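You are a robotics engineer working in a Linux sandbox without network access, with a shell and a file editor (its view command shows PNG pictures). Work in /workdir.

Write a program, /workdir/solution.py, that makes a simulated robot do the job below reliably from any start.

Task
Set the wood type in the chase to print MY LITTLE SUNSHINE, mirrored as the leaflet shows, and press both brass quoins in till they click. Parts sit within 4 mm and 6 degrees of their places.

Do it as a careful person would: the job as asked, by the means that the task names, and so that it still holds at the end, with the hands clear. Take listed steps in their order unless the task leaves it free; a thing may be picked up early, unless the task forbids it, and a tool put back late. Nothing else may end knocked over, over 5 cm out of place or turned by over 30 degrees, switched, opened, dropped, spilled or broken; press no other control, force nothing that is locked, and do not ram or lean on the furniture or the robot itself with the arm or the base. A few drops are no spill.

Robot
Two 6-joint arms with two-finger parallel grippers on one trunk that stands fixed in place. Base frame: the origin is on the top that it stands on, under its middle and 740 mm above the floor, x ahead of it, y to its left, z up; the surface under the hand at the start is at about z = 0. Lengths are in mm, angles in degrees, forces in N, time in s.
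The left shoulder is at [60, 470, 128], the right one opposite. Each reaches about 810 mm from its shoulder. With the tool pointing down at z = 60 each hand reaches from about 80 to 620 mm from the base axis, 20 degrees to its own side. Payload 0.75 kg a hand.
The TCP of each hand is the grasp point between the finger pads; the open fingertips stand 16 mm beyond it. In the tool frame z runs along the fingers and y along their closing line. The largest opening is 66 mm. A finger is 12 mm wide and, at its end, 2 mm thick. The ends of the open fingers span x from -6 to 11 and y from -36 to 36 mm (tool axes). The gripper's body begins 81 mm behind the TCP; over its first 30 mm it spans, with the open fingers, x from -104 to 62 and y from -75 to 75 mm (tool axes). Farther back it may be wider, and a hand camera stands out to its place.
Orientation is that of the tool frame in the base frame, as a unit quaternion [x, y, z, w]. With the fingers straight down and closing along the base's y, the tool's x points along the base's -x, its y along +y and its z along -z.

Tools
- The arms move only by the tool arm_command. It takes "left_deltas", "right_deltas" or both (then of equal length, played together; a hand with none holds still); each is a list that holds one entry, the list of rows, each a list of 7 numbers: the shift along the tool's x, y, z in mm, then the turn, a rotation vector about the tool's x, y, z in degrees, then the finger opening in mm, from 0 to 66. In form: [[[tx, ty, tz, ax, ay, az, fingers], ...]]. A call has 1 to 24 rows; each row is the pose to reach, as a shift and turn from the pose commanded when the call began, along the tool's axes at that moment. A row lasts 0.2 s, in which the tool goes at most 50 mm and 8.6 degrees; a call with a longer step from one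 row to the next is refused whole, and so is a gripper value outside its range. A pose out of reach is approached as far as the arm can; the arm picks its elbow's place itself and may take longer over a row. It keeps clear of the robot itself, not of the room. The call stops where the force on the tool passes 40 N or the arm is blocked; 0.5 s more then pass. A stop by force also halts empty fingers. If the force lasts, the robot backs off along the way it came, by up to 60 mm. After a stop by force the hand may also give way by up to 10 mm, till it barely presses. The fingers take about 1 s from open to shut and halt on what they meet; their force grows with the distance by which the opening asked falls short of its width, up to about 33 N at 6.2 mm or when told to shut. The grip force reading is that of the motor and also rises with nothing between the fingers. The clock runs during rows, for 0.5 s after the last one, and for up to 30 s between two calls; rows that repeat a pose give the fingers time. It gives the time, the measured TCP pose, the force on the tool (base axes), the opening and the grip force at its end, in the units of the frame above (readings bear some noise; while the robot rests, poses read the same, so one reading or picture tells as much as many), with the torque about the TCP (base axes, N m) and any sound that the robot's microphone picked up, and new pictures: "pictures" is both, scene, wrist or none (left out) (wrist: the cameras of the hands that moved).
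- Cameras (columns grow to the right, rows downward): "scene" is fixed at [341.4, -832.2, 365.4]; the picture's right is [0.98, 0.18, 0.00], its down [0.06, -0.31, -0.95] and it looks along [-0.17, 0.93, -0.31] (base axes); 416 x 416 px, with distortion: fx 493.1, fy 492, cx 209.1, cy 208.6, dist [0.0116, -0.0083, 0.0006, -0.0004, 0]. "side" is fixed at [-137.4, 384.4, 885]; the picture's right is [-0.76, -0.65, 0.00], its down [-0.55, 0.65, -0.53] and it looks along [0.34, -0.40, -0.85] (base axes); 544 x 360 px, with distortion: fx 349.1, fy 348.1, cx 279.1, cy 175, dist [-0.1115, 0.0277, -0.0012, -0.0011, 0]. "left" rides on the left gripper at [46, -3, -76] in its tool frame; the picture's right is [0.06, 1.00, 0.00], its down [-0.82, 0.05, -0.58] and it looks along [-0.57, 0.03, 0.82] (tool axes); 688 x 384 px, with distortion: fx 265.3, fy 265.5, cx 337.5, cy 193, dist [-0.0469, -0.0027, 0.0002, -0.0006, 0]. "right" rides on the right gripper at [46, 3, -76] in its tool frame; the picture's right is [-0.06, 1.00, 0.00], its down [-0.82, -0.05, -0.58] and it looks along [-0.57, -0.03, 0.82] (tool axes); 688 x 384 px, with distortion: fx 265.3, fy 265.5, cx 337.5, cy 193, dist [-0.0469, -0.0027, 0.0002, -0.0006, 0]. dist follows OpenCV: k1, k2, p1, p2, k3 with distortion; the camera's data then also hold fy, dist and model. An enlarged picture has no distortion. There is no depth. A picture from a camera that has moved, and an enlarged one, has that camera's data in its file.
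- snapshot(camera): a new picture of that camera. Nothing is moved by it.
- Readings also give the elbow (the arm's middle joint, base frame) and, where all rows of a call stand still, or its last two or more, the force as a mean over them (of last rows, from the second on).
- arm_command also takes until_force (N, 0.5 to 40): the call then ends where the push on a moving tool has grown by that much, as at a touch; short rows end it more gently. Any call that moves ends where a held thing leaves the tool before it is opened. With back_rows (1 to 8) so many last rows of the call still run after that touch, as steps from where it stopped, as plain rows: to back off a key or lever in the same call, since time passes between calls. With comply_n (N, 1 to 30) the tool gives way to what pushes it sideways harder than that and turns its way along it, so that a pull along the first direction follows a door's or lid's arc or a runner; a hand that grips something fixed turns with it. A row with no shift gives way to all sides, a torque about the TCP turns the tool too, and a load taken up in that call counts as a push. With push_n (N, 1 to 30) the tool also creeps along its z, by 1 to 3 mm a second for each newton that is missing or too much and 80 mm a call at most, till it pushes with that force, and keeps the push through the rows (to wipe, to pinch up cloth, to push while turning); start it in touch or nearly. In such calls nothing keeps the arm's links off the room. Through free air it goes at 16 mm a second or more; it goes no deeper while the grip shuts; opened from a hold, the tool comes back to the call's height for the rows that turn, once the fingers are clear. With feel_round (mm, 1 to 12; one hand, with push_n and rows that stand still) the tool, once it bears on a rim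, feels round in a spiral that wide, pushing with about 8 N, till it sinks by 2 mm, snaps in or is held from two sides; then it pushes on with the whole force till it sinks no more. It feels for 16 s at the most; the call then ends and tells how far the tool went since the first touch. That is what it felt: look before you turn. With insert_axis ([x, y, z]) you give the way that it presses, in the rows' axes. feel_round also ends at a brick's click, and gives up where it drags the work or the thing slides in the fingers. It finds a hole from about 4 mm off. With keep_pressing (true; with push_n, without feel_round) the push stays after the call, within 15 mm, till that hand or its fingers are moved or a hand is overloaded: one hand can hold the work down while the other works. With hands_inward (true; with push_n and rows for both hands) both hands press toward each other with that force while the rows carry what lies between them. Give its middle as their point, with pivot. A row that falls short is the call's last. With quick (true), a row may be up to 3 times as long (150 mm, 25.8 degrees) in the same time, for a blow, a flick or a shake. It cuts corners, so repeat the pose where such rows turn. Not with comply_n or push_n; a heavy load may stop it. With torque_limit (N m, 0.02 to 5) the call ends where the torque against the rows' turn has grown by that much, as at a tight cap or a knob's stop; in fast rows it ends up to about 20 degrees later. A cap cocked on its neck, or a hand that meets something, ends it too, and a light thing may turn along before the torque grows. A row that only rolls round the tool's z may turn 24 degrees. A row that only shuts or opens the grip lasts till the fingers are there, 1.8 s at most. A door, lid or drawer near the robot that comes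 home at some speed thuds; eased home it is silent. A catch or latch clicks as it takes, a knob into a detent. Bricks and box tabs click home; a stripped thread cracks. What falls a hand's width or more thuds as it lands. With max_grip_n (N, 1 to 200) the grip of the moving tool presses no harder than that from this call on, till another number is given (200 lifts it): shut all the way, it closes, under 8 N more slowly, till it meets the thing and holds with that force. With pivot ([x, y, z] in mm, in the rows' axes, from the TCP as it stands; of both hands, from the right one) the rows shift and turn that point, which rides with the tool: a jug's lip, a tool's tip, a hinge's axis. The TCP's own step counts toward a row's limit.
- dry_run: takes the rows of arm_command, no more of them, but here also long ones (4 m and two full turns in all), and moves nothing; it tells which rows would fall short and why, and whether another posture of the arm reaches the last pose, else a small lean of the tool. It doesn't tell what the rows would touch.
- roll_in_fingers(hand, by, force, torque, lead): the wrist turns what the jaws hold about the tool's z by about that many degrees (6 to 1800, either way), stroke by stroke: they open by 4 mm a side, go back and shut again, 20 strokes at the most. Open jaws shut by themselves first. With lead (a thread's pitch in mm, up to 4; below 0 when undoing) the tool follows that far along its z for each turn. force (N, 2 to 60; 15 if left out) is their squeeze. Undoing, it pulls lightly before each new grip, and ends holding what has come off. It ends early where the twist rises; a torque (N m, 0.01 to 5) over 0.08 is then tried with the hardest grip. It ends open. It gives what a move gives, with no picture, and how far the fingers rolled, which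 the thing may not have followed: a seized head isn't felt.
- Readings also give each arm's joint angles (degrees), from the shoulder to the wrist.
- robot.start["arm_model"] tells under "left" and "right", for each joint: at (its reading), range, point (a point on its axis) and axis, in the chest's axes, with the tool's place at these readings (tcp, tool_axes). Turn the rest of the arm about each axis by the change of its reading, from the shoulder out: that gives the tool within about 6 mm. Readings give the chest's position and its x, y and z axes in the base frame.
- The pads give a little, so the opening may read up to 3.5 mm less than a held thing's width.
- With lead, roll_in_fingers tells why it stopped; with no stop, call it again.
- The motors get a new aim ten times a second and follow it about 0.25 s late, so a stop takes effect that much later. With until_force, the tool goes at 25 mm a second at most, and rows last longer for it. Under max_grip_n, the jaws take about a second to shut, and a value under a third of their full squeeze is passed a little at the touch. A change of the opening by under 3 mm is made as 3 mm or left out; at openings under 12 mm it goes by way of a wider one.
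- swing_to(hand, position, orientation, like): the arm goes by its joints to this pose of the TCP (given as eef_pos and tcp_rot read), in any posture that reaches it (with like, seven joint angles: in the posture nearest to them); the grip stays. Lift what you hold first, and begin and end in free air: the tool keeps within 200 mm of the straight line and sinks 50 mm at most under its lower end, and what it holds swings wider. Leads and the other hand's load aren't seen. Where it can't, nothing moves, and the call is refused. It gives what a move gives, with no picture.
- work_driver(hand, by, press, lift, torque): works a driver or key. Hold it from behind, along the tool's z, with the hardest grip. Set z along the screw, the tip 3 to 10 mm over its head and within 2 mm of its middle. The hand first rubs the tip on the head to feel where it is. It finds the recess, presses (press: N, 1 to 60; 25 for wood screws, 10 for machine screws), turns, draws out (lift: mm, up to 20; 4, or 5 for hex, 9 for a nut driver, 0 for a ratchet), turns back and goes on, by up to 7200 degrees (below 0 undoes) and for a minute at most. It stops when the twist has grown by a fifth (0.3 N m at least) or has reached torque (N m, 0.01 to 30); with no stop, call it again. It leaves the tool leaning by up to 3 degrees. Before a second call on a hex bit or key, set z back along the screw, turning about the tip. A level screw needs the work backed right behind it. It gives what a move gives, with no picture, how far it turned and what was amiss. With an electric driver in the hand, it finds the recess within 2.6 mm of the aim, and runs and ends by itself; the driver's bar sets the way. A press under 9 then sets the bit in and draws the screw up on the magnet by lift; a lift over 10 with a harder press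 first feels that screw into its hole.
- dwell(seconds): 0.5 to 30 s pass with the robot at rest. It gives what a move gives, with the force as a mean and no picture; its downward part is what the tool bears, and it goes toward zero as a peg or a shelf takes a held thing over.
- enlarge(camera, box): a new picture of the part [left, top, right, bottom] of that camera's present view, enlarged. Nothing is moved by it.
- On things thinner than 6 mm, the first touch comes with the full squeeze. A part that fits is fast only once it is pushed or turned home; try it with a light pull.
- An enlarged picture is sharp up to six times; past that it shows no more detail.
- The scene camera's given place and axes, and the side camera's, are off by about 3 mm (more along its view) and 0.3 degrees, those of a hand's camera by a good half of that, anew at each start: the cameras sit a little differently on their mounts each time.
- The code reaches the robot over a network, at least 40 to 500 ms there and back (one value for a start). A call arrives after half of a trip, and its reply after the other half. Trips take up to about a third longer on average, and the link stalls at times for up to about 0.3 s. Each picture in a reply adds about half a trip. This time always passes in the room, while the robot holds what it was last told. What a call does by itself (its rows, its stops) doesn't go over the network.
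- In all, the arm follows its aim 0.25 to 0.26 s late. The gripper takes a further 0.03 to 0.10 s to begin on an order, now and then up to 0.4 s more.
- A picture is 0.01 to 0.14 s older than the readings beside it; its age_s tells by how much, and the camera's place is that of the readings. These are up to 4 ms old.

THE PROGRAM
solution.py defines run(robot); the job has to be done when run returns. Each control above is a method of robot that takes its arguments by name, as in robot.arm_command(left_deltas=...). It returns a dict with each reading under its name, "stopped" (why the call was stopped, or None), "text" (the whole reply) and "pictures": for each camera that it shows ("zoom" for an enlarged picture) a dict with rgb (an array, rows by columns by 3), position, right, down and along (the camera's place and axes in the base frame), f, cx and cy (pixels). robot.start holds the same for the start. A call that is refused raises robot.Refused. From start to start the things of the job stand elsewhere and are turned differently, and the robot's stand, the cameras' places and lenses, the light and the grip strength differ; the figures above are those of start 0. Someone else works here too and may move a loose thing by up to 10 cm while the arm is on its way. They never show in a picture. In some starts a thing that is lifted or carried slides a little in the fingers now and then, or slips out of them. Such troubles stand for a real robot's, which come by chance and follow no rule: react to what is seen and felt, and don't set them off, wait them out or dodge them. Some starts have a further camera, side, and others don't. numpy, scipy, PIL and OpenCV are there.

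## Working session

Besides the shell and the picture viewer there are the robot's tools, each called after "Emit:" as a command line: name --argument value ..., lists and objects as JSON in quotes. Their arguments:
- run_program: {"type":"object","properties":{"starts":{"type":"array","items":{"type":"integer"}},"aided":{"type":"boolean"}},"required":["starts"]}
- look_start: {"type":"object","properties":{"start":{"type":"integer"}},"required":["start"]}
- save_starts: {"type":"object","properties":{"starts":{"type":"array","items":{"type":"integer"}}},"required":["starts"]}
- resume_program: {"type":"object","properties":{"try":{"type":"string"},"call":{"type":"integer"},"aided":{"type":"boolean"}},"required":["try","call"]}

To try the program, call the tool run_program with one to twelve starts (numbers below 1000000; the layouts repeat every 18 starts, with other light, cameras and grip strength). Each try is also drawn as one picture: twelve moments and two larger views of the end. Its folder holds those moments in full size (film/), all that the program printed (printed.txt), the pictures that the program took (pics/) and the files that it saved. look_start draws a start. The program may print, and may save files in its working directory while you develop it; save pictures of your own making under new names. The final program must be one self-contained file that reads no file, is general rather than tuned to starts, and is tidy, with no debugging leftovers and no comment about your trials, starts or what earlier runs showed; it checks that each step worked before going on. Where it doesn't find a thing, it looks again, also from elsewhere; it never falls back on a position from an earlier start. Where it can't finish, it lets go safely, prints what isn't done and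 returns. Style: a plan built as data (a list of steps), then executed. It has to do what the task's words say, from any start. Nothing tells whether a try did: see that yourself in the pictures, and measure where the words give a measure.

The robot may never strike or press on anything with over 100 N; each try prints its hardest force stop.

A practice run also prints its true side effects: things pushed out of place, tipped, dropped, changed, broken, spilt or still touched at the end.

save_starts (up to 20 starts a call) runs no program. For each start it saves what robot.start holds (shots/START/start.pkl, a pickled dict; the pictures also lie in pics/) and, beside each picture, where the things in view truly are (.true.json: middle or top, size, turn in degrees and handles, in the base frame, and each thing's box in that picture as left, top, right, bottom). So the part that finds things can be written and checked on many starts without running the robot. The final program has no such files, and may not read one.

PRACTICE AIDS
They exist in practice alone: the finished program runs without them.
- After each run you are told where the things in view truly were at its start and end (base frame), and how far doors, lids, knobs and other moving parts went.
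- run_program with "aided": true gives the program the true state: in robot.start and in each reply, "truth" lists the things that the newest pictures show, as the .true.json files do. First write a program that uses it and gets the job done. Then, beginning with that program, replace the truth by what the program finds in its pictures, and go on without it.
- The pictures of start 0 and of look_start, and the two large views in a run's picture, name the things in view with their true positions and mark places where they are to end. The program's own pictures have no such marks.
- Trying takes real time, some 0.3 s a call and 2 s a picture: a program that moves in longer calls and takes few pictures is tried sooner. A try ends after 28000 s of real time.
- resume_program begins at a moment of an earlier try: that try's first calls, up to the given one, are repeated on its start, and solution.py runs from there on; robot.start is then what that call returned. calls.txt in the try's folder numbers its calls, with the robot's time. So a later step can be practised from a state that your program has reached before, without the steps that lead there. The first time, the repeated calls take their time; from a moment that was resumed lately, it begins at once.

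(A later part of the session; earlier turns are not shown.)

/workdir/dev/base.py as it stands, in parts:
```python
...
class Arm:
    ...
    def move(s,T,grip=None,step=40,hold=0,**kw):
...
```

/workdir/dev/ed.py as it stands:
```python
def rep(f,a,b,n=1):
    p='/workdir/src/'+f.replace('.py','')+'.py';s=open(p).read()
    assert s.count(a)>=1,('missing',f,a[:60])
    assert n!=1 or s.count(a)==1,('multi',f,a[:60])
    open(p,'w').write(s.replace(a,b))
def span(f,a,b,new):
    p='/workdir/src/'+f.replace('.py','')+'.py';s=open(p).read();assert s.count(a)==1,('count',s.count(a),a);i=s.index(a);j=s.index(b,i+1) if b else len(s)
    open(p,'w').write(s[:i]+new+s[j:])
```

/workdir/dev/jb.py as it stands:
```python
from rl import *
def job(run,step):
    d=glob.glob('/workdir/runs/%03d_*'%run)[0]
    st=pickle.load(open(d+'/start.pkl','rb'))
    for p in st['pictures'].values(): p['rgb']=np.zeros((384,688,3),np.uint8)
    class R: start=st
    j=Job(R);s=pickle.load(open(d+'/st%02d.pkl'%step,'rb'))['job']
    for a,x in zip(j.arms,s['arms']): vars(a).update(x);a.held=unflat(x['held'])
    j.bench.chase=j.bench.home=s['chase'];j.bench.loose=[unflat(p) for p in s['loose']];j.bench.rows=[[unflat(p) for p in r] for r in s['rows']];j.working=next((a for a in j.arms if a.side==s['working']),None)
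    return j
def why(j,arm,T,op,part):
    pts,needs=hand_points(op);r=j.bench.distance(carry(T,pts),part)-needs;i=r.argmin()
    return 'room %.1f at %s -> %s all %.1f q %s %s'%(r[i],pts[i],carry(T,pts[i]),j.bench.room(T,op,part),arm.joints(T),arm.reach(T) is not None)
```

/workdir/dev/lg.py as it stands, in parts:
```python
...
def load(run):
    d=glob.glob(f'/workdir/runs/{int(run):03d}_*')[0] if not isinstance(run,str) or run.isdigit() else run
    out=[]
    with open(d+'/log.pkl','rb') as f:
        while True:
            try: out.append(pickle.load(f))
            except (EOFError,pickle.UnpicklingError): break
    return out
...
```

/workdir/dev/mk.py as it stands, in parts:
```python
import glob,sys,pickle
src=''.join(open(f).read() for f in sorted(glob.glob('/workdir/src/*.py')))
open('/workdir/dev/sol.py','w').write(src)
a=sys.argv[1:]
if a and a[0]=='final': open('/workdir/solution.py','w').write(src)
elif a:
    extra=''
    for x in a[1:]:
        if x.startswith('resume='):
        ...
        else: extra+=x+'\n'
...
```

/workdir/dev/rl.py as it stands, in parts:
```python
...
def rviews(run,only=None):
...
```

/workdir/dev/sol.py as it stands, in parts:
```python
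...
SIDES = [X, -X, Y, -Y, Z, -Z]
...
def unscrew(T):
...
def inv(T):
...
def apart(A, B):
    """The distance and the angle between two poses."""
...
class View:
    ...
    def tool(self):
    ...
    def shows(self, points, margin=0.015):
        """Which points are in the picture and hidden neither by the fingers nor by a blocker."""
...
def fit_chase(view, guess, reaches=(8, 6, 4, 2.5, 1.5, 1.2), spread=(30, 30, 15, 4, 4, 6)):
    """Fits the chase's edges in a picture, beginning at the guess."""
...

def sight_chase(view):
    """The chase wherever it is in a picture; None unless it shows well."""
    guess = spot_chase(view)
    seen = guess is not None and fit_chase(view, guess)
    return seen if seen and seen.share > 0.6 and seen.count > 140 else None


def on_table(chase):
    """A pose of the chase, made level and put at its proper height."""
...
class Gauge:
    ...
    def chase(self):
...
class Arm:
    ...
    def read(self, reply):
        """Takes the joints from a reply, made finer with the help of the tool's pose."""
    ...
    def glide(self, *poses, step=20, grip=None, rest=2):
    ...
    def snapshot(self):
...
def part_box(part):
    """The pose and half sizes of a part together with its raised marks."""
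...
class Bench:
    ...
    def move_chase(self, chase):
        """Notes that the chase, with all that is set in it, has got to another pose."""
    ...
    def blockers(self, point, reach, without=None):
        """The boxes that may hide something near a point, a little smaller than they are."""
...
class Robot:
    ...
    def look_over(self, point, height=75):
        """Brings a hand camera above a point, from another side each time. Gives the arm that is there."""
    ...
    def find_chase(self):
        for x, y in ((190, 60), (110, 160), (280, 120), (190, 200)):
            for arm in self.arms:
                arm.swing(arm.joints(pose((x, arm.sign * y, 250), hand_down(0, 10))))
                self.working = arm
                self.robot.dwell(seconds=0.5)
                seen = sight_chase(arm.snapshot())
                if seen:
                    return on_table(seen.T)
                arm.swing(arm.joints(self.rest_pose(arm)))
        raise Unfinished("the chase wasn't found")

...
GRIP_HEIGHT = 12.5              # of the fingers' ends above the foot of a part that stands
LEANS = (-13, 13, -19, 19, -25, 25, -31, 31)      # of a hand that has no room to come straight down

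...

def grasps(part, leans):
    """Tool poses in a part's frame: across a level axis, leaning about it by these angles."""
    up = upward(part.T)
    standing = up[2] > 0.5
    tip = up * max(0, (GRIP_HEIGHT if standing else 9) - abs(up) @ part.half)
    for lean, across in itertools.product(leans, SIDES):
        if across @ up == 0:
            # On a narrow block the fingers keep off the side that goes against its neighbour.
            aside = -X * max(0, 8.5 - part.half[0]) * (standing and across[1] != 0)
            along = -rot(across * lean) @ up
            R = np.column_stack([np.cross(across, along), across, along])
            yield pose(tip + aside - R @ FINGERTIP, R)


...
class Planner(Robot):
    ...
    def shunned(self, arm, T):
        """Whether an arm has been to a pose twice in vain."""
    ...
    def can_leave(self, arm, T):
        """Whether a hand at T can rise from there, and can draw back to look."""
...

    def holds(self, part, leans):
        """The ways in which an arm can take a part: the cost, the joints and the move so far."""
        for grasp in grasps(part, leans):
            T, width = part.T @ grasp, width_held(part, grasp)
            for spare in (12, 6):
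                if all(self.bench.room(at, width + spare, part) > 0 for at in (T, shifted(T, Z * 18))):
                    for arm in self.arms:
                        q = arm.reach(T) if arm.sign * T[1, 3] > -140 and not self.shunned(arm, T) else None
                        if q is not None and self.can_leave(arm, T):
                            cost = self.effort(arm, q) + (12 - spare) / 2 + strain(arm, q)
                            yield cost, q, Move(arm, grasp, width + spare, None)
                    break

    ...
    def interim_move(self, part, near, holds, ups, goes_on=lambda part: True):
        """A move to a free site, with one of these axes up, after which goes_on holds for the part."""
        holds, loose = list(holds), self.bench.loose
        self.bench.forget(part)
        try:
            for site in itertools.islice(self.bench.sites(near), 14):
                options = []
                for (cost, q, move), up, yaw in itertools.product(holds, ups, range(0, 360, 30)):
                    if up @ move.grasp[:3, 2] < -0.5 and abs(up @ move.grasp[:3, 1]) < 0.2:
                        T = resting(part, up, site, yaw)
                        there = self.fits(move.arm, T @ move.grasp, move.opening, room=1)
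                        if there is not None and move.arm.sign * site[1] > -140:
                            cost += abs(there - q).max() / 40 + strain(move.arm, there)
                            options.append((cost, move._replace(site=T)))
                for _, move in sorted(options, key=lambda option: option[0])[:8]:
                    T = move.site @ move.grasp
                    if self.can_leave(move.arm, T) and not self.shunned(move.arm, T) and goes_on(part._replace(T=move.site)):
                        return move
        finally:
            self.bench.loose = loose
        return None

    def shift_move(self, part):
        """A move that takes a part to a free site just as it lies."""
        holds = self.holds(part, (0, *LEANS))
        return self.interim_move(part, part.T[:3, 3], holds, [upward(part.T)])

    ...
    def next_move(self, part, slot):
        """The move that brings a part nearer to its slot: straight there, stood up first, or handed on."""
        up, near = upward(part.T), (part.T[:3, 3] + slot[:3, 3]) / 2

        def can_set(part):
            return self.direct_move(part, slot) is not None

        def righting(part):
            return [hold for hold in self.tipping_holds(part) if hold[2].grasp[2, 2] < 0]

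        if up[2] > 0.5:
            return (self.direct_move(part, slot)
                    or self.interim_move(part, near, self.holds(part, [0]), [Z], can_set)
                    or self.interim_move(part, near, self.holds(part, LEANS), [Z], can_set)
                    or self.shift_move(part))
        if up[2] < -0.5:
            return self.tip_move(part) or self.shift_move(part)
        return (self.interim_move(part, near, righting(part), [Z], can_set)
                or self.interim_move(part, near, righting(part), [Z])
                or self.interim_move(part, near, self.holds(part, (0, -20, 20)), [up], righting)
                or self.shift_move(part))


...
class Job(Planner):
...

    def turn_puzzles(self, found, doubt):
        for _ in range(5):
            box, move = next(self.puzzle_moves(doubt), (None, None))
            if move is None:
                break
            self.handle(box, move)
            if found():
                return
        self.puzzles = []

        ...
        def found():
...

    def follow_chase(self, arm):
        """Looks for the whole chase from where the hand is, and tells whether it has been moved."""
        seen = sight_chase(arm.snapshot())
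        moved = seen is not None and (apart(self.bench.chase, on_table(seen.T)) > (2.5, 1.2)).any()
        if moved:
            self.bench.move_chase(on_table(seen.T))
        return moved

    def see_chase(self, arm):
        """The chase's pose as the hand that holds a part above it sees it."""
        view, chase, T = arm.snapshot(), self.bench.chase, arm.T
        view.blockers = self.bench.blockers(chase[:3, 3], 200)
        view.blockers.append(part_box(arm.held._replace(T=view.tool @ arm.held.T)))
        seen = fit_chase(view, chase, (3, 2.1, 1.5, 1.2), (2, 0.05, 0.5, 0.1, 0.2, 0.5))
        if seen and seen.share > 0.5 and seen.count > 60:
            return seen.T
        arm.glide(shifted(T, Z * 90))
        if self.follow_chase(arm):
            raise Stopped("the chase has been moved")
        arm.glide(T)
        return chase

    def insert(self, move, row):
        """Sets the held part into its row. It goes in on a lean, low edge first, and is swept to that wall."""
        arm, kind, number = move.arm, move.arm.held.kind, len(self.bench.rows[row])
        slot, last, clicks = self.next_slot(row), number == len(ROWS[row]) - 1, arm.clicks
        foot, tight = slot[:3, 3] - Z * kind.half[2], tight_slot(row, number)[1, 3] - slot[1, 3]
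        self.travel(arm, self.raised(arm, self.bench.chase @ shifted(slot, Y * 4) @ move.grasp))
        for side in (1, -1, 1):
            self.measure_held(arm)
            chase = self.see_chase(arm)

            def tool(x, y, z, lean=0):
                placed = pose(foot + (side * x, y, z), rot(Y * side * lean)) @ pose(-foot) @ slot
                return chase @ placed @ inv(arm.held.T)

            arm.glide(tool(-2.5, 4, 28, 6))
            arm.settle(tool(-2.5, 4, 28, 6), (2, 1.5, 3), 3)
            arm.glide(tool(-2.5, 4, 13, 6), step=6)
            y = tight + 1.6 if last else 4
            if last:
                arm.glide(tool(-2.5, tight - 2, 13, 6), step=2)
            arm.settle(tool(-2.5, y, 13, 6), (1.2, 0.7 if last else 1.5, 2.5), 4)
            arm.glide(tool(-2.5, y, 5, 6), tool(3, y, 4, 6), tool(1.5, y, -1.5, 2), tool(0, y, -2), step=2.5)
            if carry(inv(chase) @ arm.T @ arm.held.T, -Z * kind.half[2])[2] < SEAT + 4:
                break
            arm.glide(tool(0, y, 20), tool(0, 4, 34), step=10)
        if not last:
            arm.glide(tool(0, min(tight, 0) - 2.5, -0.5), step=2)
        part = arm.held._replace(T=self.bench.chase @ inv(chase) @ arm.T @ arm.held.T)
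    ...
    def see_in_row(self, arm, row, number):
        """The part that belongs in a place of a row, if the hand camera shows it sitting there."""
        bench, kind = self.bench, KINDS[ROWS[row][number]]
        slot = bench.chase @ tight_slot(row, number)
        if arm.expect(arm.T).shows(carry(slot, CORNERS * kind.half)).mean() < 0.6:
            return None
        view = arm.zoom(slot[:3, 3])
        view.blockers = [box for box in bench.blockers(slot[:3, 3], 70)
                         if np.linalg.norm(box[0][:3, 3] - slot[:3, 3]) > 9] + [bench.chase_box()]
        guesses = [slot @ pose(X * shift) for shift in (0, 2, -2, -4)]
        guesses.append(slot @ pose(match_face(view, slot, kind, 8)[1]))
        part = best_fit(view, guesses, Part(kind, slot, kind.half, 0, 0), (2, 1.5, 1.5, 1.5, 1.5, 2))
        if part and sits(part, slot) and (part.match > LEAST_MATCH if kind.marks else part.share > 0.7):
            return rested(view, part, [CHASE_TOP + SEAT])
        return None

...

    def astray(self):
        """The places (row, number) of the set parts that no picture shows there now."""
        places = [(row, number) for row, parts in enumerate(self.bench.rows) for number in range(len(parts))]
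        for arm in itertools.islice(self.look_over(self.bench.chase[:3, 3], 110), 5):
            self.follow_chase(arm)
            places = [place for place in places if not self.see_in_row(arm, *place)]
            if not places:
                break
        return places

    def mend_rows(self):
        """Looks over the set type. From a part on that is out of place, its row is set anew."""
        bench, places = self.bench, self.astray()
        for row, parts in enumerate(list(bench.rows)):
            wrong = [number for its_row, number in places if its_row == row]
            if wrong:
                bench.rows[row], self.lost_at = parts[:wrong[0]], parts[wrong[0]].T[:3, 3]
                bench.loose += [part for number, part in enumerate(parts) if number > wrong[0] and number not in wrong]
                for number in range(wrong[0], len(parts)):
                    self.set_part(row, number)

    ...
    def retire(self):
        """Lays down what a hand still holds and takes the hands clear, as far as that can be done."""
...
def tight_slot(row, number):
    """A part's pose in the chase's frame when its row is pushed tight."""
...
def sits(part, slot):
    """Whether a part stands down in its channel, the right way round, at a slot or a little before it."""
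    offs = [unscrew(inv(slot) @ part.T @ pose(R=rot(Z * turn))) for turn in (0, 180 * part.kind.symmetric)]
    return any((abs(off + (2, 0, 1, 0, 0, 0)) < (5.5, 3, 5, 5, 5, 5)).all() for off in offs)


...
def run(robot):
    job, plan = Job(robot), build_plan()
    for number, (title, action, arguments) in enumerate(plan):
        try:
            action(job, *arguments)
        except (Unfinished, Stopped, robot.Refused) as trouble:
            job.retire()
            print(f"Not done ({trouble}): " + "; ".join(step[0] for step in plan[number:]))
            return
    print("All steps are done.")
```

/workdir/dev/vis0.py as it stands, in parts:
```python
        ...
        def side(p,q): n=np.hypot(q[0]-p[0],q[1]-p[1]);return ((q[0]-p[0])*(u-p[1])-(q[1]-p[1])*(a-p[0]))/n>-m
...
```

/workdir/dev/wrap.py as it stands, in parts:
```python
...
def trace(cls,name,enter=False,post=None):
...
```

View /workdir/dev/a.png

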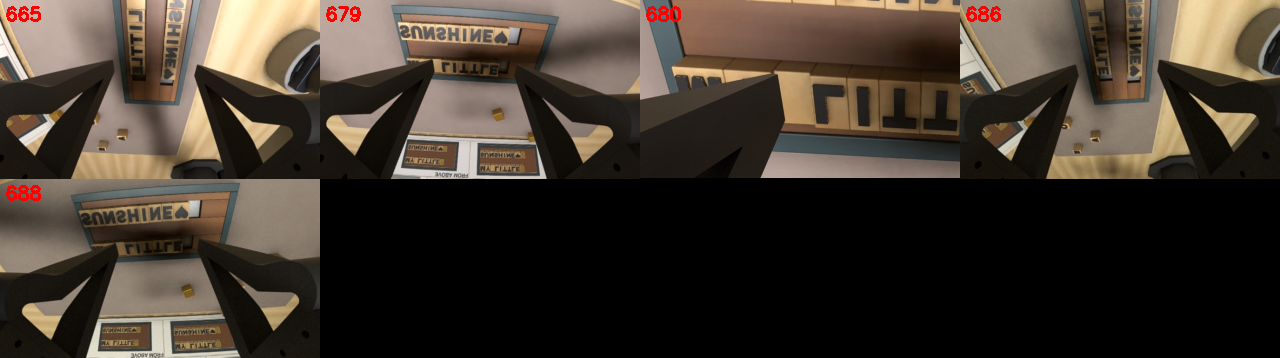

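```bash
cd /workdir/dev; cat > m2.py <<'E'
from rl import *
import sys
for run in sys.argv[1:]:
    d=glob.glob('/workdir/runs/%s*'%run)[0]
    ns=[int(l.split()[0]) for l in open(d+'/trace.txt') if 'follow_chase' in l]
    V=rviews(d,set(ns))
    home=pickle.load(open(d+'/st01.pkl','rb'))['job']['chase']
    for n,v in V.items():
        s=sight_chase(v)
        if s is None: print(run,n,None);continue
        print(run,n,v.side,'vs home',unscrew(inv(home)@s.T),'vs bench',apart(v.bench.chase,on_table(s.T)),'s%.2f n%d'%(s.share,s.count))
E
python m2.py 023_start41 023_start37 023_start49 023_start53; cd ..; for r in 023_start41 023_start49; do W=150 dev/tr.sh $r | grep -E "^[0-9]+ chase" | cut -c1-50 | tr '\n' ';'; echo; done; python - <<'E'
import json,glob
for s in (5,13,1,17):
    for f in glob.glob('/workdir/shots/%d/pics/*scene.true.json'%s):
        print(s,[(t['name'],t['centre'],t.get('yaw')) for t in json.load(open(f))['things'] if 'block' not in t['name']])
E
```

```text
023_start41 665 left vs home [-0.1 -2.2  0.8 -0.1 -0.2 -0. ] vs bench [2.2 0. ] s0.67 n301
023_start41 679 left vs home [-0.2 -1.8  0.   0.4  0.2  0.1] vs bench [1.8 0.1] s0.60 n277
023_start41 686 right vs home [-0.1 -2.7  1.2 -0.3 -0.1  0.1] vs bench [2.7 0.1] s0.68 n302
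023_start41 688 right vs home [ 0.  -1.9  0.1  0.2  0.   0.1] vs bench [0.9 0. ] s0.61 n283
023_start41 691 None
023_start41 809 left vs home [ 0.1 -3.8  0.9  0.2 -0.3 -0.1] vs bench [1.1 0.1] s0.62 n284
023_start41 825 None
023_start41 832 right vs home [ 0.7 -3.9  1.3 -0.3  0.1  0.1] vs bench [1.3 0. ] s0.62 n284
023_start41 834 None
023_start41 837 None
023_start37 616 None
023_start37 636 left vs home [-0.4 -1.3  0.   0.3 -0.1  0.1] vs bench [1.4 0.1] s0.61 n282
023_start37 772 None
023_start37 789 None
023_start37 795 None
023_start49 1269 left vs home [-0.3 -2.7  0.3  0.4 -0.7 -0.4] vs bench [2.7 0.4] s0.61 n298
023_start49 1444 right vs home [ 0.5 -4.4  1.8 -0.1  0.6 -0.3] vs bench [1.9 0.1] s0.61 n275
023_start49 1460 None
023_start49 1467 right vs home [ 0.3 -3.   0.9 -0.   0.4 -0.2] vs bench [0.7 0.1] s0.61 n321
023_start53 645 None
023_start53 665 left vs home [ 0.2 -1.2  0.3  0.4  0.1  0. ] vs bench [1.2 0. ] s0.63 n288
157 chase d[0.7 0.1 0.8 0.2 0.3 0] ;179 chase d[0.9 0 0.7 0 0.4 0] ;250 chase d[0.5 0 0.2 0.1 0.6 0.1] ;272 chase d[0.1 0 0.1 0 0.7 0.2] ;298 chase d[0.2 0 0 0.1 0.8 0.2] ;322 chase d[0.1 0 0.2 0.1 0.7 0.2] ;346 chase d[0.2 0.1 0.4 0.5 0.7 0.2] ;369 chase d[0.2 0.1 0.1 0.1 0.5 0.1] ;395 chase d[0.1 0.1 0.6 0.5 0.7 0.2] ;419 chase d[0.2 0 0.8 0 0.2 0.2] ;484 chase d[0.5 0.1 0.3 0.4 0.2 0.1] ;504 chase d[1 0 0.7 0.1 0.1 0.3] ;514 chase d[0.7 0 0.9 0.1 0 0] ;539 chase d[0.3 0 0.3 0.1 0.3 0.1] ;561 chase d[0 0 0.3 0.1 0.3 0] ;587 chase d[0.5 0.1 0.2 0.3 0.5 0] ;609 chase d[0.3 0.1 0.2 0.8 -1 0.1] ;631 chase d[0.1 0 0.8 0.2 0.2 0.1] ;654 chase d[0.4 0.1 0.4 0.3 -1.1 0] ;730 chase d[0.3 0.1 0.7 0.2 0.2 0.2] ;775 chase d[0.3 0.1 1.2 0.2 0.4 0.1] ;
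136 chase d[0.2 0 1.5 0 0.4 0.3] ;158 chase d[-1.2 0.1 0.7 0.3 0.5 0.4] ;751 chase d[0.3 0.1 0.9 0.6 0.6 0.4] ;774 chase d[0.3 0 0.4 0.1 0.2 0.4] ;796 chase d[0.5 0 0.5 0.1 0.3 0.5] ;816 chase d[-1 0.1 1.3 0.5 0.2 0.5] ;840 chase d[0.5 0 1.1 0.1 0.1 0.5] ;910 chase d[0.5 0 1 0.1 0.2 0.5] ;937 chase d[0.6 0 1.3 0.1 0.2 0.5] ;959 chase d[0.6 0.1 0.7 0.4 0.1 0.3] ;1000 chase d[0 0 0.7 0 0.3 0.6] ;1044 chase d[0.5 0.1 0.4 0.5 0.2 0.3] ;1068 chase d[0.4 0.1 0.5 0.7 0.3 0.3] ;1094 chase d[0.4 0 1.6 0.2 0 0.6] ;1119 chase d[0.2 0.1 1.2 0.3 0.1 0.5] ;1180 chase d[0 0.1 0.5 0.7 0.5 0.2] ;1220 chase d[0.3 0.1 0.4 0.7 0.8 0.2] ;1258 chase d[0.1 0 1.3 0.2 0.1 0.3] ;1342 chase d[0 0.1 0.7 0.3 0 0] ;1390 chase d[0.3 0.1 0.8 0.2 0.3 0] ;
5 []
13 []
1 []
17 []
```

```bash
cd /workdir/dev; cat > m3.py <<'E'
from rl import *
import sys
for run in sys.argv[1:]:
    d=glob.glob('/workdir/runs/%s*'%run)[0]
    ns=[int(l.split()[0]) for l in open(d+'/trace.txt') if 'see_chase' in l]
    V=rviews(d,set(ns))
    home=pickle.load(open(d+'/st01.pkl','rb'))['job']['chase'];out=[]
    for n,v in V.items():
        b=v.bench;v.blockers=b.blockers(b.chase[:3,3],200)+[part_box(v.held._replace(T=v.tool@v.held.T))]
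        s=fit_chase(v,b.chase,(4,3,2.1,1.5,1.2),(2,2,0.5,0.1,0.2,0.5))
        u=unscrew(inv(home)@s.T);C=np.linalg.inv(s.information+np.diag(1/np.square((2,2,0.5,0.1,0.2,0.5))))
        out.append('%s%s %.1f±%.2f'%(v.held.kind.name[0],v.side[0],u[1],C[1,1]**.5))
    print(run,'; '.join(out))
E
python m3.py 023_start41 023_start37 023_start49 023_start53 016_start28 016_start24
```

```text
023_start41 Mr 0.2±0.04; Yr 1.8±0.31; br -0.5±0.16; Ll 0.1±0.17; Il 0.3±0.19; Tl 0.5±0.21; Tr -1.5±0.14; Ll -0.2±0.06; Er -1.1±0.13; Sl 0.1±0.11; Ur -1.3±0.07; Nr 0.1±0.15; Nr 2.0±0.34; Sl 0.2±0.17; Hl -0.1±0.21; Il -2.0±0.19; Nr -3.2±0.16; Er -1.8±0.05; hl -2.0±0.09; ql -2.5±0.09; ql -2.0±0.12
023_start37 Mr 0.0±0.04; Yr 0.1±0.26; br -1.6±0.26; Ll 0.4±0.17; Il -0.0±0.19; Tr -0.0±0.21; Tr -1.6±0.15; Ll -0.6±0.18; El -0.8±0.14; Sr -0.5±0.05; Ul 4.9±0.28; Nr -1.3±0.06; Sr -2.5±0.26; Hl -0.4±0.21; Il -0.9±0.23; Nr -2.5±0.16; Er -2.2±0.14; hl -1.2±0.05; ql -1.3±0.06; qr -1.8±0.12
023_start49 Mr 1.7±0.10; Yr -1.3±0.13; br -3.2±0.25; Ll -1.3±0.19; Il -1.4±0.21; Tr -1.8±0.21; Tl -1.3±0.26; Ll -2.2±0.05; El -2.4±0.05; Sr -1.9±0.05; Ul -0.0±1.79; Nr -2.3±0.08; Sr -3.4±0.25; Hl -1.3±0.20; Il -2.1±0.22; Nr -2.9±0.17; Er -3.1±0.13; hl -2.7±0.06; ql -2.5±0.06; ql -2.8±0.03
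023_start53 Mr -0.3±0.04; Yr 0.8±0.12; br 0.3±0.15; Ll -0.2±0.18; Il -1.2±0.20; Tr -1.8±0.17; Tr -0.5±0.25; Ll -0.5±0.06; Er -0.3±0.05; Sr 0.5±0.13; Ul -0.6±0.28; Nr 0.3±0.15; Sr 0.4±0.18; Hl -0.2±0.20; Il -1.9±0.19; Nr -2.5±0.16; Er -0.6±0.05; hl -0.9±0.05; ql -0.6±0.06
016_start28 Mr 0.4±0.04; Yr 0.2±0.13; br -0.3±0.19; Ll 0.6±0.19; Il 0.4±0.21; Tr -1.3±0.16; Tl 0.3±0.26; Ll -0.2±0.04; El -0.2±0.05; Sr 0.2±0.13; Ul 0.8±0.28; Nr -0.1±0.14; Sr -1.9±0.25; Hl 0.4±0.19; Il 0.5±0.22; Nr -0.5±0.26; Er -1.4±0.14; hl 0.0±0.05; ql -1.8±0.09; ql -0.1±0.03
016_start24 Mr 0.6±0.10; Yr 5.3±0.26; br -1.6±0.24; Ll -0.0±0.19; Il -0.2±0.22; Tr -1.4±0.16; Tl 0.1±0.25; Ll -0.4±0.05; Er -0.5±0.05; Sr -0.0±0.04; Ul 1.1±0.30; Nr -0.0±0.15; Sr -1.5±0.25; Hl -0.3±0.21; Il -1.5±0.19; Nr -0.2±0.25; Er -1.0±0.05; hl -1.3±0.09; qr -1.3±0.08; qr -0.7±0.06
```

```bash
cd /workdir/dev; cat > e2.py <<'E'
from ed import *
rep('c_chase','''def sight_chase(view):
    """The chase wherever it is in a picture; None unless it shows well."""''','''def sight_chase(view, least=0.6):
    """The chase wherever it is in a picture; None unless at least that share of its edges shows."""''')
rep('c_chase','seen.share > 0.6 and seen.count > 140','seen.share > least and seen.count > 140')
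rep('i_job','seen = sight_chase(arm.snapshot())\n        moved','seen = sight_chase(arm.snapshot(), 0.5)\n        moved')
rep('i_job','''    def see_chase(self, arm):
        """The chase's pose as the hand that holds a part above it sees it."""''','''    def see_chase(self, arm, at_end):
        """The chase's pose as the hand that holds a part above it sees it. Along the rows, only near their end."""''')
rep('i_job','(3, 2.1, 1.5, 1.2), (2, 0.05, 0.5, 0.1, 0.2, 0.5))','(4, 3, 2.1, 1.5, 1.2), (2, 2 if at_end else 0.05, 0.5, 0.1, 0.2, 0.5))')
rep('i_job','chase = self.see_chase(arm)','chase = self.see_chase(arm, last)')
rep('i_job','y = tight + 1.6 if last else 4','y = tight + 1.4 if last else 4')
rep('i_job','arm.glide(tool(-2.5, tight - 2, 13, 6), step=2)','arm.glide(tool(-2.5, tight - 1.5, 13, 6), step=2)')
rep('i_job','for shift in (0, 2, -2, -4)]','for shift in (0, 2, 4, -2, -4)]')
rep('i_job','''at a slot or a little before it."""''','''at about a slot."""''')
rep('i_job','(abs(off + (2, 0, 1, 0, 0, 0)) < (5.5, 3, 5, 5, 5, 5))','(abs(off + (0.5, 0, 1, 0, 0, 0)) < (7, 3, 5, 5, 5, 5))')
span('i_job','    def astray(self):','    def mend_rows','''    def astray(self):
        """The places (row, number) of the set parts that don't show there, from whichever side they are looked at."""
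        bench, wrong = self.bench, []
        places = [(row, number) for row, parts in enumerate(bench.rows) for number in range(len(parts))]
        while places:
            first = min(places, key=lambda place: abs(place[1] - 5))
            for arm in itertools.islice(self.look_over((bench.chase @ tight_slot(*first))[:3, 3], 110), 4):
                self.follow_chase(arm)
                places = [place for place in places if not self.see_in_row(arm, *place)]
                if first not in places:
                    break
            else:
                places.remove(first)
                wrong.append(first)
        return sorted(wrong)

''')
E
python e2.py; cd ..; python dev/mk.py dev
```

```text
(no output)
```

Emit:
run_program --starts '[53,46,51,42]'

```text
start 53: the program ran to its end; ended at 1308 s after 806 calls; force stops 0; side effects: none; picture: runs/024_start53/film.png
truly, at the start (base frame, mm): letter m type block middle [84.0, -321.0, 10.0], turned -79.0 degrees; letter y type block middle [383.0, -35.0, 19.0], turned 77.0 degrees; blank spacing block middle [-34.0, -122.0, 10.0], turned 82.0 degrees; letter l type block middle [252.0, 285.0, 19.0], turned -25.0 degrees; letter i type block middle [181.0, 160.0, 19.0], turned 111.0 degrees; letter t type block middle [286.0, -279.0, 19.0], turned -2.0 degrees; letter t type block middle [300.0, -150.0, 19.0], turned 100.0 degrees; letter l type block middle [327.0, 357.0, 7.0], turned -131.0 degrees; letter e type block middle [405.0, -93.0, 19.0], turned 40.0 degrees; letter s type block middle [255.0, -173.0, 19.0], turned -1.0 degrees; letter u type block middle [119.0, 235.0, 19.0], turned 29.0 degrees; letter n type block middle [327.0, -282.0, 19.0], turned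 -134.0 degrees; letter s type block middle [401.0, -135.0, 19.0], turned -35.0 degrees; letter h type block middle [196.0, 328.0, 19.0], turned -163.0 degrees; letter i type block middle [417.0, 118.0, 19.0], turned 120.0 degrees; letter n type block middle [98.0, -176.0, 15.0], turned -48.0 degrees
truly, at the end (base frame, mm): letter m type block middle [224.0, -92.0, 22.0], turned -90.0 degrees; letter y type block middle [224.0, -73.0, 22.0], turned -90.0 degrees; blank spacing block middle [224.0, -57.0, 20.0], turned 90.0 degrees; letter l type block middle [224.0, -43.0, 22.0], turned -90.0 degrees; letter i type block middle [224.0, -30.0, 22.0], turned 90.0 degrees; letter t type block middle [224.0, 0.0, 22.0], turned -90.0 degrees; letter t type block middle [224.0, -16.0, 22.0], turned -90.0 degrees; letter l type block middle [224.0, 15.0, 22.0], turned -90.0 degrees; letter e type block middle [224.0, 29.0, 22.0], turned -90.0 degrees; letter s type block middle [176.0, -94.0, 22.0], turned 90.0 degrees; letter u type block middle [177.0, -78.0, 22.0], turned -90.0 degrees; letter n type block middle [176.0, -1.0, 22.0], turned 90.0 degrees; letter s type block middle [176.0, -46.0, 22.0], turned -90.0 degrees; letter h type block middle [176.0, -30.0, 22.0], turned 90.0 degrees; letter i type block middle [176.0, -15.0, 22.0], turned 90.0 degrees; letter n type block middle [176.0, -62.0, 22.0], turned 90.0 degrees
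All steps are done.

start 46: the program ran to its end; ended at 1267 s after 778 calls; force stops 0; side effects: none; picture: runs/024_start46/film.png
truly, at the start (base frame, mm): letter m type block middle [330.0, -352.0, 15.0], turned -153.0 degrees; letter y type block middle [407.0, -52.0, 19.0], turned 90.0 degrees; blank spacing block middle [276.0, -328.0, 17.0], turned 52.0 degrees; letter l type block middle [231.0, 368.0, 11.0], turned 13.0 degrees; letter i type block middle [414.0, 231.0, 19.0], turned 162.0 degrees; letter t type block middle [265.0, -233.0, 19.0], turned -149.0 degrees; letter t type block middle [414.0, 178.0, 19.0], turned -14.0 degrees; letter l type block middle [209.0, 179.0, 19.0], turned -15.0 degrees; letter e type block middle [381.0, 74.0, 19.0], turned 43.0 degrees; letter s type block middle [351.0, -200.0, 19.0], turned -25.0 degrees; letter u type block middle [167.0, 109.0, 19.0], turned -82.0 degrees; letter n type block middle [328.0, -273.0, 19.0], turned -160.0 degrees; letter s type block middle [464.0, -137.0, 19.0], turned -135.0 degrees; letter h type block middle [168.0, 162.0, 19.0], turned -19.0 degrees; letter i type block middle [456.0, 23.0, 19.0], turned -58.0 degrees; letter n type block middle [118.0, -160.0, 12.0], turned 42.0 degrees
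truly, at the end (base frame, mm): letter m type block middle [275.0, -92.0, 22.0], turned -90.0 degrees; letter y type block middle [275.0, -73.0, 22.0], turned -90.0 degrees; blank spacing block middle [275.0, -57.0, 20.0], turned 90.0 degrees; letter l type block middle [275.0, 15.0, 22.0], turned -90.0 degrees; letter i type block middle [227.0, -15.0, 22.0], turned -90.0 degrees; letter t type block middle [275.0, -16.0, 22.0], turned -90.0 degrees; letter t type block middle [275.0, 0.0, 22.0], turned -90.0 degrees; letter l type block middle [275.0, -43.0, 22.0], turned -90.0 degrees; letter e type block middle [275.0, 29.0, 22.0], turned -90.0 degrees; letter s type block middle [226.0, -94.0, 22.0], turned -90.0 degrees; letter u type block middle [227.0, -78.0, 22.0], turned -90.0 degrees; letter n type block middle [227.0, -1.0, 22.0], turned -90.0 degrees; letter s type block middle [227.0, -46.0, 22.0], turned -90.0 degrees; letter h type block middle [227.0, -30.0, 22.0], turned 90.0 degrees; letter i type block middle [275.0, -30.0, 22.0], turned 90.0 degrees; letter n type block middle [227.0, -62.0, 22.0], turned 90.0 degrees
All steps are done.

start 51: the program ran to its end; ended at 1153 s after 743 calls; force stops 0; side effects: none; picture: runs/024_start51/film.png
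truly, at the start (base frame, mm): letter m type block middle [377.0, -335.0, 19.0], turned 72.0 degrees; letter y type block middle [335.0, -124.0, 19.0], turned -67.0 degrees; blank spacing block middle [372.0, -234.0, 17.0], turned 135.0 degrees; letter l type block middle [417.0, 259.0, 19.0], turned 39.0 degrees; letter i type block middle [224.0, 137.0, 19.0], turned 35.0 degrees; letter t type block middle [308.0, -250.0, 19.0], turned 113.0 degrees; letter t type block middle [371.0, -87.0, 19.0], turned -107.0 degrees; letter l type block middle [302.0, 310.0, 19.0], turned 85.0 degrees; letter e type block middle [413.0, -6.0, 19.0], turned 133.0 degrees; letter s type block middle [353.0, -33.0, 19.0], turned -69.0 degrees; letter u type block middle [184.0, 362.0, 11.0], turned 152.0 degrees; letter n type block middle [274.0, -197.0, 19.0], turned 31.0 degrees; letter s type block middle [448.0, -135.0, 19.0], turned 15.0 degrees; letter h type block middle [148.0, 239.0, 15.0], turned 79.0 degrees; letter i type block middle [426.0, 218.0, 19.0], turned -2.0 degrees; letter n type block middle [191.0, -300.0, 19.0], turned -41.0 degrees
truly, at the end (base frame, mm): letter m type block middle [274.0, -92.0, 22.0], turned -90.0 degrees; letter y type block middle [274.0, -73.0, 22.0], turned -90.0 degrees; blank spacing block middle [274.0, -57.0, 20.0], turned 90.0 degrees; letter l type block middle [275.0, -43.0, 22.0], turned -90.0 degrees; letter i type block middle [275.0, -30.0, 22.0], turned 90.0 degrees; letter t type block middle [274.0, 0.0, 22.0], turned -90.0 degrees; letter t type block middle [275.0, -16.0, 22.0], turned -90.0 degrees; letter l type block middle [275.0, 15.0, 22.0], turned -90.0 degrees; letter e type block middle [275.0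, 29.0, 22.0], turned -90.0 degrees; letter s type block middle [226.0, -94.0, 22.0], turned 90.0 degrees; letter u type block middle [227.0, -78.0, 22.0], turned -90.0 degrees; letter n type block middle [226.0, -62.0, 22.0], turned -90.0 degrees; letter s type block middle [226.0, -46.0, 22.0], turned 90.0 degrees; letter h type block middle [226.0, -30.0, 22.0], turned 90.0 degrees; letter i type block middle [227.0, -15.0, 22.0], turned 90.0 degrees; letter n type block middle [226.0, -1.0, 22.0], turned 90.0 degrees
All steps are done.

start 42: the program ran to its end; ended at 1719 s after 910 calls; force stops 0; side effects: none; picture: runs/024_start42/film.png
truly, at the start (base frame, mm): letter m type block middle [192.0, -315.0, 19.0], turned 1.0 degrees; letter y type block middle [356.0, 5.0, 19.0], turned 59.0 degrees; blank spacing block middle [7.0, -99.0, 10.0], turned -84.0 degrees; letter l type block middle [268.0, 317.0, 19.0], turned -36.0 degrees; letter i type block middle [243.0, 359.0, 12.0], turned -155.0 degrees; letter t type block middle [326.0, -269.0, 19.0], turned 145.0 degrees; letter t type block middle [420.0, 201.0, 19.0], turned 93.0 degrees; letter l type block middle [206.0, 132.0, 19.0], turned -81.0 degrees; letter e type block middle [423.0, -31.0, 19.0], turned 26.0 degrees; letter s type block middle [422.0, -86.0, 19.0], turned 168.0 degrees; letter u type block middle [178.0, 247.0, 19.0], turned 25.0 degrees; letter n type block middle [241.0, -360.0, 12.0], turned 144.0 degrees; letter s type block middle [383.0, -39.0, 19.0], turned 51.0 degrees; letter h type block middle [398.0, 337.0, 19.0], turned -72.0 degrees; letter i type block middle [430.0, 135.0, 19.0], turned -4.0 degrees; letter n type block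 middle [267.0, -134.0, 19.0], turned 94.0 degrees
truly, at the end (base frame, mm): letter m type block middle [274.0, -92.0, 22.0], turned -90.0 degrees; letter y type block middle [275.0, -74.0, 22.0], turned -90.0 degrees; blank spacing block middle [275.0, -58.0, 20.0], turned -90.0 degrees; letter l type block middle [275.0, 15.0, 22.0], turned -90.0 degrees; letter i type block middle [227.0, -16.0, 22.0], turned -90.0 degrees; letter t type block middle [275.0, -17.0, 22.0], turned -90.0 degrees; letter t type block middle [275.0, -1.0, 22.0], turned -90.0 degrees; letter l type block middle [275.0, -44.0, 22.0], turned -90.0 degrees; letter e type block middle [275.0, 30.0, 22.0], turned -90.0 degrees; letter s type block middle [227.0, -46.0, 22.0], turned -90.0 degrees; letter u type block middle [227.0, -79.0, 22.0], turned -90.0 degrees; letter n type block middle [227.0, -1.0, 22.0], turned -90.0 degrees; letter s type block middle [227.0, -94.0, 22.0], turned 90.0 degrees; letter h type block middle [227.0, -30.0, 22.0], turned -90.0 degrees; letter i type block middle [275.0, -31.0, 22.0], turned -90.0 degrees; letter n type block middle [227.0, -62.0, 22.0], turned 90.0 degrees
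All steps are done.
```

```bash
cd /workdir; ls runs | tail -6; for r in 024_start53 024_start46 024_start51 024_start42; do echo $r; grep -E "=== step|end wall" runs/$r/trace.txt | awk '{printf "%s:%s(%d) ", $5,$7,$2-t; t=$2} END {print ""}'; W=150 dev/tr.sh $r | grep -E "STOP|TEXT|survey|clear_hand|turn_puzzles|pick -> False|follow_chase.*True" | tr '\n' ';'; echo; done; ls runs/024_start53 runs/024_start53/film
```

```text
023_start49
023_start53
024_start42
024_start46
024_start51
024_start53
024_start53
0:the(0) 1:the(105) 2:M(88) 3:Y(77) 4:blank(30) 5:L(192) 6:I(38) 7:T(26) 8:T(34) 9:L(29) 10:E(87) 11:S(35) 12:U(28) 13:N(36) 14:S(44) 15:H(27) 16:I(34) 17:N(29) 18:E(33) 19:heart(29) 20:over(34) 21:the(8) 22:the(89) 23:the(113) 24:the(15) 25:wall(17) 26:the(12) 1591:(5) 
50 survey f;185 turn_puzzles f 1;185 survey f None 1;733 pick -> False cpu1.1;735 pick -> False ;765 TEXT ['heard: snap'];776 TEXT ['heard: snap'];781 follow_chase left -> True ;
024_start46
0:the(0) 1:the(120) 2:M(109) 3:Y(58) 4:blank(34) 5:L(80) 6:I(35) 7:T(61) 8:T(35) 9:L(37) 10:E(88) 11:S(34) 12:U(33) 13:N(36) 14:S(32) 15:H(29) 16:I(34) 17:N(33) 18:E(33) 19:heart(30) 20:over(33) 21:the(2) 22:the(82) 23:the(117) 24:the(21) 25:wall(18) 26:the(23) 1518:(7) 
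53 survey f;182 pick -> False ;192 pick -> False ;195 pick -> False ;195 survey f [279.4 -326.2 17.3] 1;731 TEXT ['heard: snap'];742 TEXT ['heard: snap'];747 follow_chase left -> True ;767 follow_chase right -> True ;773 follow_chase right -> True ;
024_start51
0:the(0) 1:the(103) 2:M(82) 3:Y(39) 4:blank(26) 5:L(30) 6:I(37) 7:T(27) 8:T(33) 9:L(44) 10:E(39) 11:S(40) 12:U(36) 13:N(87) 14:S(39) 15:H(34) 16:I(57) 17:N(31) 18:E(46) 19:heart(33) 20:over(30) 21:the(20) 22:the(74) 23:the(68) 24:the(23) 25:wall(33) 26:the(21) 1460:(6) 
48 survey f;580 follow_chase right -> True ;586 follow_chase right -> True ;690 TEXT ['heard: snap'];708 TEXT ['heard: snap'];732 follow_chase right -> True ;738 follow_chase right -> True ;
024_start42
0:the(0) 1:the(129) 2:M(88) 3:Y(35) 4:blank(37) 5:L(460) 6:I(40) 7:T(42) 8:T(44) 9:L(54) 10:E(36) 11:S(47) 12:U(37) 13:N(44) 14:S(44) 15:H(41) 16:I(40) 17:N(43) 18:E(44) 19:heart(40) 20:over(49) 21:the(22) 22:the(79) 23:the(117) 24:the(24) 25:wall(35) 26:the(30) 1975:(8) 
51 survey f;147 turn_puzzles f 1;147 survey f None 1;314 turn_puzzles f 1;859 TEXT ['heard: snap'];875 TEXT ['heard: snap'];879 follow_chase left -> True ;899 follow_chase right -> True ;905 follow_chase right -> True ;
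runs/024_start53:
calls.txt
film
film.png
log.pkl
pics
printed.txt
solution.py
st00.pkl
st01.pkl
st02.pkl
st03.pkl
st04.pkl
st05.pkl
st06.pkl
st07.pkl
st08.pkl
st09.pkl
st10.pkl
st11.pkl
st12.pkl
st13.pkl
st14.pkl
st15.pkl
st16.pkl
st17.pkl
st18.pkl
st19.pkl
st20.pkl
st21.pkl
st22.pkl
st23.pkl
st24.pkl
st25.pkl
st26.pkl
start.pkl
trace.txt

runs/024_start53/film:
00_0s.png
01_42s.png
02_97s.png
03_142s.png
04_205s.png
05_289s.png
06_457s.png
07_631s.png
08_780s.png
09_913s.png
10_1130s.png
11_1308s.png
```

```bash
cd /workdir/dev; sed -i 's/s=sight_chase(v)/s=sight_chase(v,.5)/' m2.py; python m2.py 024_start46 024_start51 024_start42 024_start53; cd ..; W=170 dev/tr.sh 024_start46 178 200; W=170 dev/tr.sh 024_start53 728 740;  W=170 dev/tr.sh 024_start42 143 150;  W=170 dev/tr.sh 024_start42 51 150 | grep -i -E "None \[|blank" | tail -12; W=170 dev/tr.sh 024_start42 300 340
```

```text
024_start46 593 left vs home [ 0.2  0.3 -0.  -0.3 -0.7  0.1] vs bench [0.4 0.1] s0.68 n212
024_start46 747 left vs home [ 0.6 -2.8  0.4  0.5 -0.5 -0.2] vs bench [2.9 0.2] s0.77 n299
024_start46 767 right vs home [ 3.  -2.7 -2.1  2.2  2.   1.4] vs bench [2.5 1.5] s0.54 n231
024_start46 773 right vs home [ 0.6 -0.8  0.5 -0.3 -0.1 -0.2] vs bench [3.  1.6] s0.77 n367
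024_start51 562 left vs home [-0.2 -2.1  0.6  0.6 -0.6 -0.1] vs bench [2.1 0.1] s0.78 n299
024_start51 580 right vs home [ 1.9 -2.3 -2.2  2.5  2.7  1.5] vs bench [3.  1.5] s0.53 n220
024_start51 586 right vs home [-0.6 -1.4 -0.   0.3  0.5 -0.1] vs bench [2.6 1.5] s0.78 n344
024_start51 712 left vs home [-0.1 -2.9  0.7  0.7 -0.6 -0.2] vs bench [1.6 0.1] s0.74 n285
024_start51 732 right vs home [ 2.1 -3.3 -2.3  2.8  2.6  1.5] vs bench [3.4 1.6] s0.58 n233
024_start51 738 right vs home [-0.3 -1.4  0.   0.2  0.5 -0.1] vs bench [3.2 1.6] s0.77 n338
024_start42 721 left vs home [ 0.1 -1.8  0.9  0.3  0.  -0.1] vs bench [1.9 0.1] s0.79 n303
024_start42 739 right vs home [ 0.3 -0.9  0.3  0.1  0.3  0.3] vs bench [0.9 0.3] s0.62 n267
024_start42 879 left vs home [ 0.6 -2.9  1.3  0.3 -0.1 -0.1] vs bench [2.9 0.1] s0.78 n306
024_start42 899 right vs home [ 3.3 -3.  -3.   2.7  2.2  1.5] vs bench [2.7 1.6] s0.51 n227
024_start42 905 right vs home [ 0.4 -1.7  0.5 -0.1 -0.1 -0.2] vs bench [3.3 1.7] s0.76 n363
024_start53 610 left vs home [-0.4  0.2  0.3 -0.5 -0.8  0.1] vs bench [0.4 0.1] s0.70 n210
024_start53 629 left vs home [-0.1 -0.9  0.8  0.1  0.5  0. ] vs bench [0.9 0. ] s0.79 n331
024_start53 781 left vs home [ 0.2 -2.8  0.8  0.6 -0.2 -0.1] vs bench [2.8 0.1] s0.75 n291
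024_start53 799 left vs home [ 1.8 -2.7 -0.8  1.2  0.8  0.6] vs bench [1.6 0.8] s0.67 n238
024_start53 803 left vs home [ 0.3 -1.6  1.   0.   0.3  0.1] vs bench [1.2 0.2] s0.60 n297
180 see_in_row right 0 1 -> <Y [277.6 -69.4 21.1] t0 y-0 s0.90 m0.91> 
180 === step 4 set blank in row 1 wall 356
180 next <blank -> <right ax[0 1 0] z[0 0 -1] o34 siteNone> 
182 obs right (<blank [279.4 -326.1 17.2] t0 y-38 s1.00 m0.00>) 
182 pick -> False 
182 next <blank -> <right ax[0 1 0] z[0 0 -1] o34 siteNone> 
184 obs right (<blank [279.4 -326.2 17.3] t0 y-38 s1.00 m0.00>) 
192 pick -> False 
192 next <blank -> <right ax[0 -1 0] z[0 0 -1] o34 siteNone> 
195 obs right (None) 
195 pick -> False 
195 survey f [279.4 -326.2 17.3] 1
196 scan right 1
198 obs right (None) cpu1.8
199 obs right (<None [232.9 -267.7 17.3] t0 y142 h[14 21.8 20.5] s0.94 m0.00>) 
200 obs right (None) cpu2.5
729 obs right (<quoin [326 53.5 16.8] t0 y179 s1.00 m0.91>) 
729 next <quoin -> <left ax[0 -1 0] z[0 0 -1] o34 siteNone> 
733 obs left (<quoin [325.4 55.1 9.4] t12 y-2 s0.83 m0.96>) cpu1.0
733 pick -> False cpu1.1
733 next <quoin -> <left ax[0 -1 0] z[0 0 -1] o34 siteNone> 
735 obs left (<quoin [326.1 59.2 16.5] t0 y-1 s0.87 m0.95>) 
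735 pick -> False 
735 next <quoin -> <left ax[0 -1 0] z[0 0 -1] o34 siteNone> 
737 obs left (<quoin [326.1 58.9 16.5] t0 y179 s0.87 m0.94>) 
147 see_in_row right 0 1 -> <Y [273.4 -72.5 21] t0 y-0 s0.94 m0.88> 
147 === step 4 set blank in row 1 wall 314
147 turn_puzzles f 1
147 survey f None 1
148 scan right 1
150 obs right (None) cpu1.4
69 obs right (<None [356.1 -223.9 14.8] t0 y132 h[19.8 21.9 16] s0.98 m0.00>) 
70 obs right (<None [267.1 -135.2 17.6] t0 y-177 h[16.9 22.9 21.3] s0.81 m0.00>) cpu2.6
98 obs right (<None [450.9 -329.4 20.1] t39 y-88 h[11.6 22.1 21] s0.83 m0.00>) cpu2.3
99 identify <None [450.9 -329.4 20.1] t39 y-88 h[11.6 22.1 21] s0.83 m0.00>
101 identify <None [356.1 -223.9 14.8] t0 y132 h[19.8 21.9 16] s0.98 m0.00>
103 obs right (<None [355.7 -223.9 14.9] t0 y131 h[19.7 21.8 15.9] s1.00 m0.00>) 
147 === step 4 set blank in row 1 wall 314
301 obs right (None) 
303 scan left 1
305 obs left (<None [218.1 88.3 17.7] t0 y-179 h[21.6 21.3 15.5] s0.70 m0.00>) cpu3.8
306 obs left (None) cpu1.8
307 obs left (None) 
308 obs left (<None [208.8 95.9 12.7] t0 y90 h[19.9 22.4 11.5] s0.73 m0.00>) cpu3.4
308 identify <None [208.8 95.9 12.7] t0 y90 h[19.9 22.4 11.5] s0.73 m0.00>
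310 obs left (None) 
310 identify -> (None False) 
311 scan left 1
313 obs left (None) 
314 obs left (None) 
314 turn_puzzles f 1
314 shift_move <None [6.9 -100.5 10.7] t0 y-174 h[13.7 21.8 21.4] s0.95 m0.00> -> <right ax[0 1 0] z[0.3 0 0.9] o34 site[192.1 -206.4 17.7]> 
318 obs right (<None [7.2 -101.9 10.3] t0 y-174 h[13.7 21.7 20.5] s0.94 m0.00>) 
330 held <None [6.1 0.2 21.8] t156 y90 h[15.1 21.6 17.7] s0.98 m0.00> rot[0.2 23.5 0.1] 
339 obs right (<None [192.5 -207.2 16.4] t0 y150 h[14.5 21.7 18.3] s1.00 m0.00>) 
339 identify <None [192.5 -207.2 16.4] t0 y150 h[14.5 21.7 18.3] s1.00 m0.00>
```

```bash
cd /workdir/dev; cat > e3.py <<'E'
from ed import *
span('i_job','    def follow_chase(self','    def see_chase','''    def follow_chase(self, arm):
        """Looks for the whole chase from where the hand is, and tells whether it has been moved."""
        seen = sight_chase(arm.snapshot(), 0.55)
        if seen is None or (apart(seen.T, on_table(seen.T)) > (2.5, 1.4)).any():
            return False
        moved = (apart(self.bench.chase, on_table(seen.T)) > (2.5, 1.2)).any()
        if moved:
            self.bench.move_chase(on_table(seen.T))
        return moved

''')
E
python e3.py; python mk.py; awk 'length>120 {print FILENAME": "FNR": "$0}' ../src/*.py; python -m pyflakes sol.py 2>&1 | head; python - <<'E'
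import re,ast
s=open('/workdir/dev/sol.py').read();t=ast.parse(s)
names=[n.name for n in ast.walk(t) if isinstance(n,(ast.FunctionDef,ast.ClassDef))]+[x.id for n in t.body if isinstance(n,ast.Assign) for tt in n.targets for x in ast.walk(tt) if isinstance(x,ast.Name)]
print([n for n in set(names) if len(re.findall(r'\b'+n+r'\b',s))<2])
E
```

```text
../src/d_parts.py: 218:         bare, template = (image / (cv2.GaussianBlur(image, (0, 0), 2 * kind.finish.sheen) + 1) for image in (bare, template))
../src/g_look.py: 143:         for yaw, toward, aside, distance in itertools.product(range(-135, 181, 45), (-30, 0, 25), (-25, 0, 25), (130, 230)):
../src/h_job.py: 111:                     if self.can_leave(move.arm, T) and not self.shunned(move.arm, T) and goes_on(part._replace(T=move.site)):
python3.13: No module named pyflakes
[]
```

```bash
cd /workdir/dev; cat > e4.py <<'E'
from ed import *
rep('d_parts','''        bare, template = (image / (cv2.GaussianBlur(image, (0, 0), 2 * kind.finish.sheen) + 1) for image in (bare, template))
''','''        blur = 2 * kind.finish.sheen
        bare, template = (image / (cv2.GaussianBlur(image, (0, 0), blur) + 1) for image in (bare, template))
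''')
rep('g_look','''        for yaw, toward, aside, distance in itertools.product(range(-135, 181, 45), (-30, 0, 25), (-25, 0, 25), (130, 230)):
''','''        stances = itertools.product(range(-135, 181, 45), (-30, 0, 25), (-25, 0, 25), (130, 230))
        for yaw, toward, aside, distance in stances:
''')
rep('h_job','''                    T = move.site @ move.grasp
                    if self.can_leave(move.arm, T) and not self.shunned(move.arm, T) and goes_on(part._replace(T=move.site)):
''','''                    T, moved = move.site @ move.grasp, part._replace(T=move.site)
                    if self.can_leave(move.arm, T) and not self.shunned(move.arm, T) and goes_on(moved):
''')
rep('h_job','def grasps(part, leans):','def grasps(part, slants):')
rep('h_job','itertools.product(leans, SIDES)','itertools.product(slants, SIDES)')
rep('h_job','def holds(self, part, leans):','def holds(self, part, slants):')
rep('h_job','for grasp in grasps(part, leans):','for grasp in grasps(part, slants):')
rep('h_job','LEANS = (-13, 13, -19, 19, -25, 25, -31, 31)      #','SLANTS = (-13, 13, -19, 19, -25, 25, -31, 31)     #')
rep('h_job','(0, *LEANS)','(0, *SLANTS)')
rep('h_job','self.holds(part, LEANS)','self.holds(part, SLANTS)')
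rep('i_job','''        except (Unfinished, Stopped, robot.Refused) as trouble:
            job.retire()''','''        except Exception as trouble:        # whatever ends the job, the hands let go and move clear
            job.retire()''')
rep('i_job','''    def turn_puzzles(self, found, doubt):
''','''    def turn_puzzles(self, found, doubt):
        """Makes such moves till found() says so."""
''')
E
python e4.py; cd ..; python dev/mk.py dev; awk 'length>120 {print FILENAME": "FNR}' src/*.py; cd dev; python k5.py 5
```

```text
5 16 M:r Y:r blank:sr L:l I:l T:l T:r L:l E:r quoin:- S:l U:sfl N:r S:l H:l I:l N:r E:- heart:- quoin:- 2s
```

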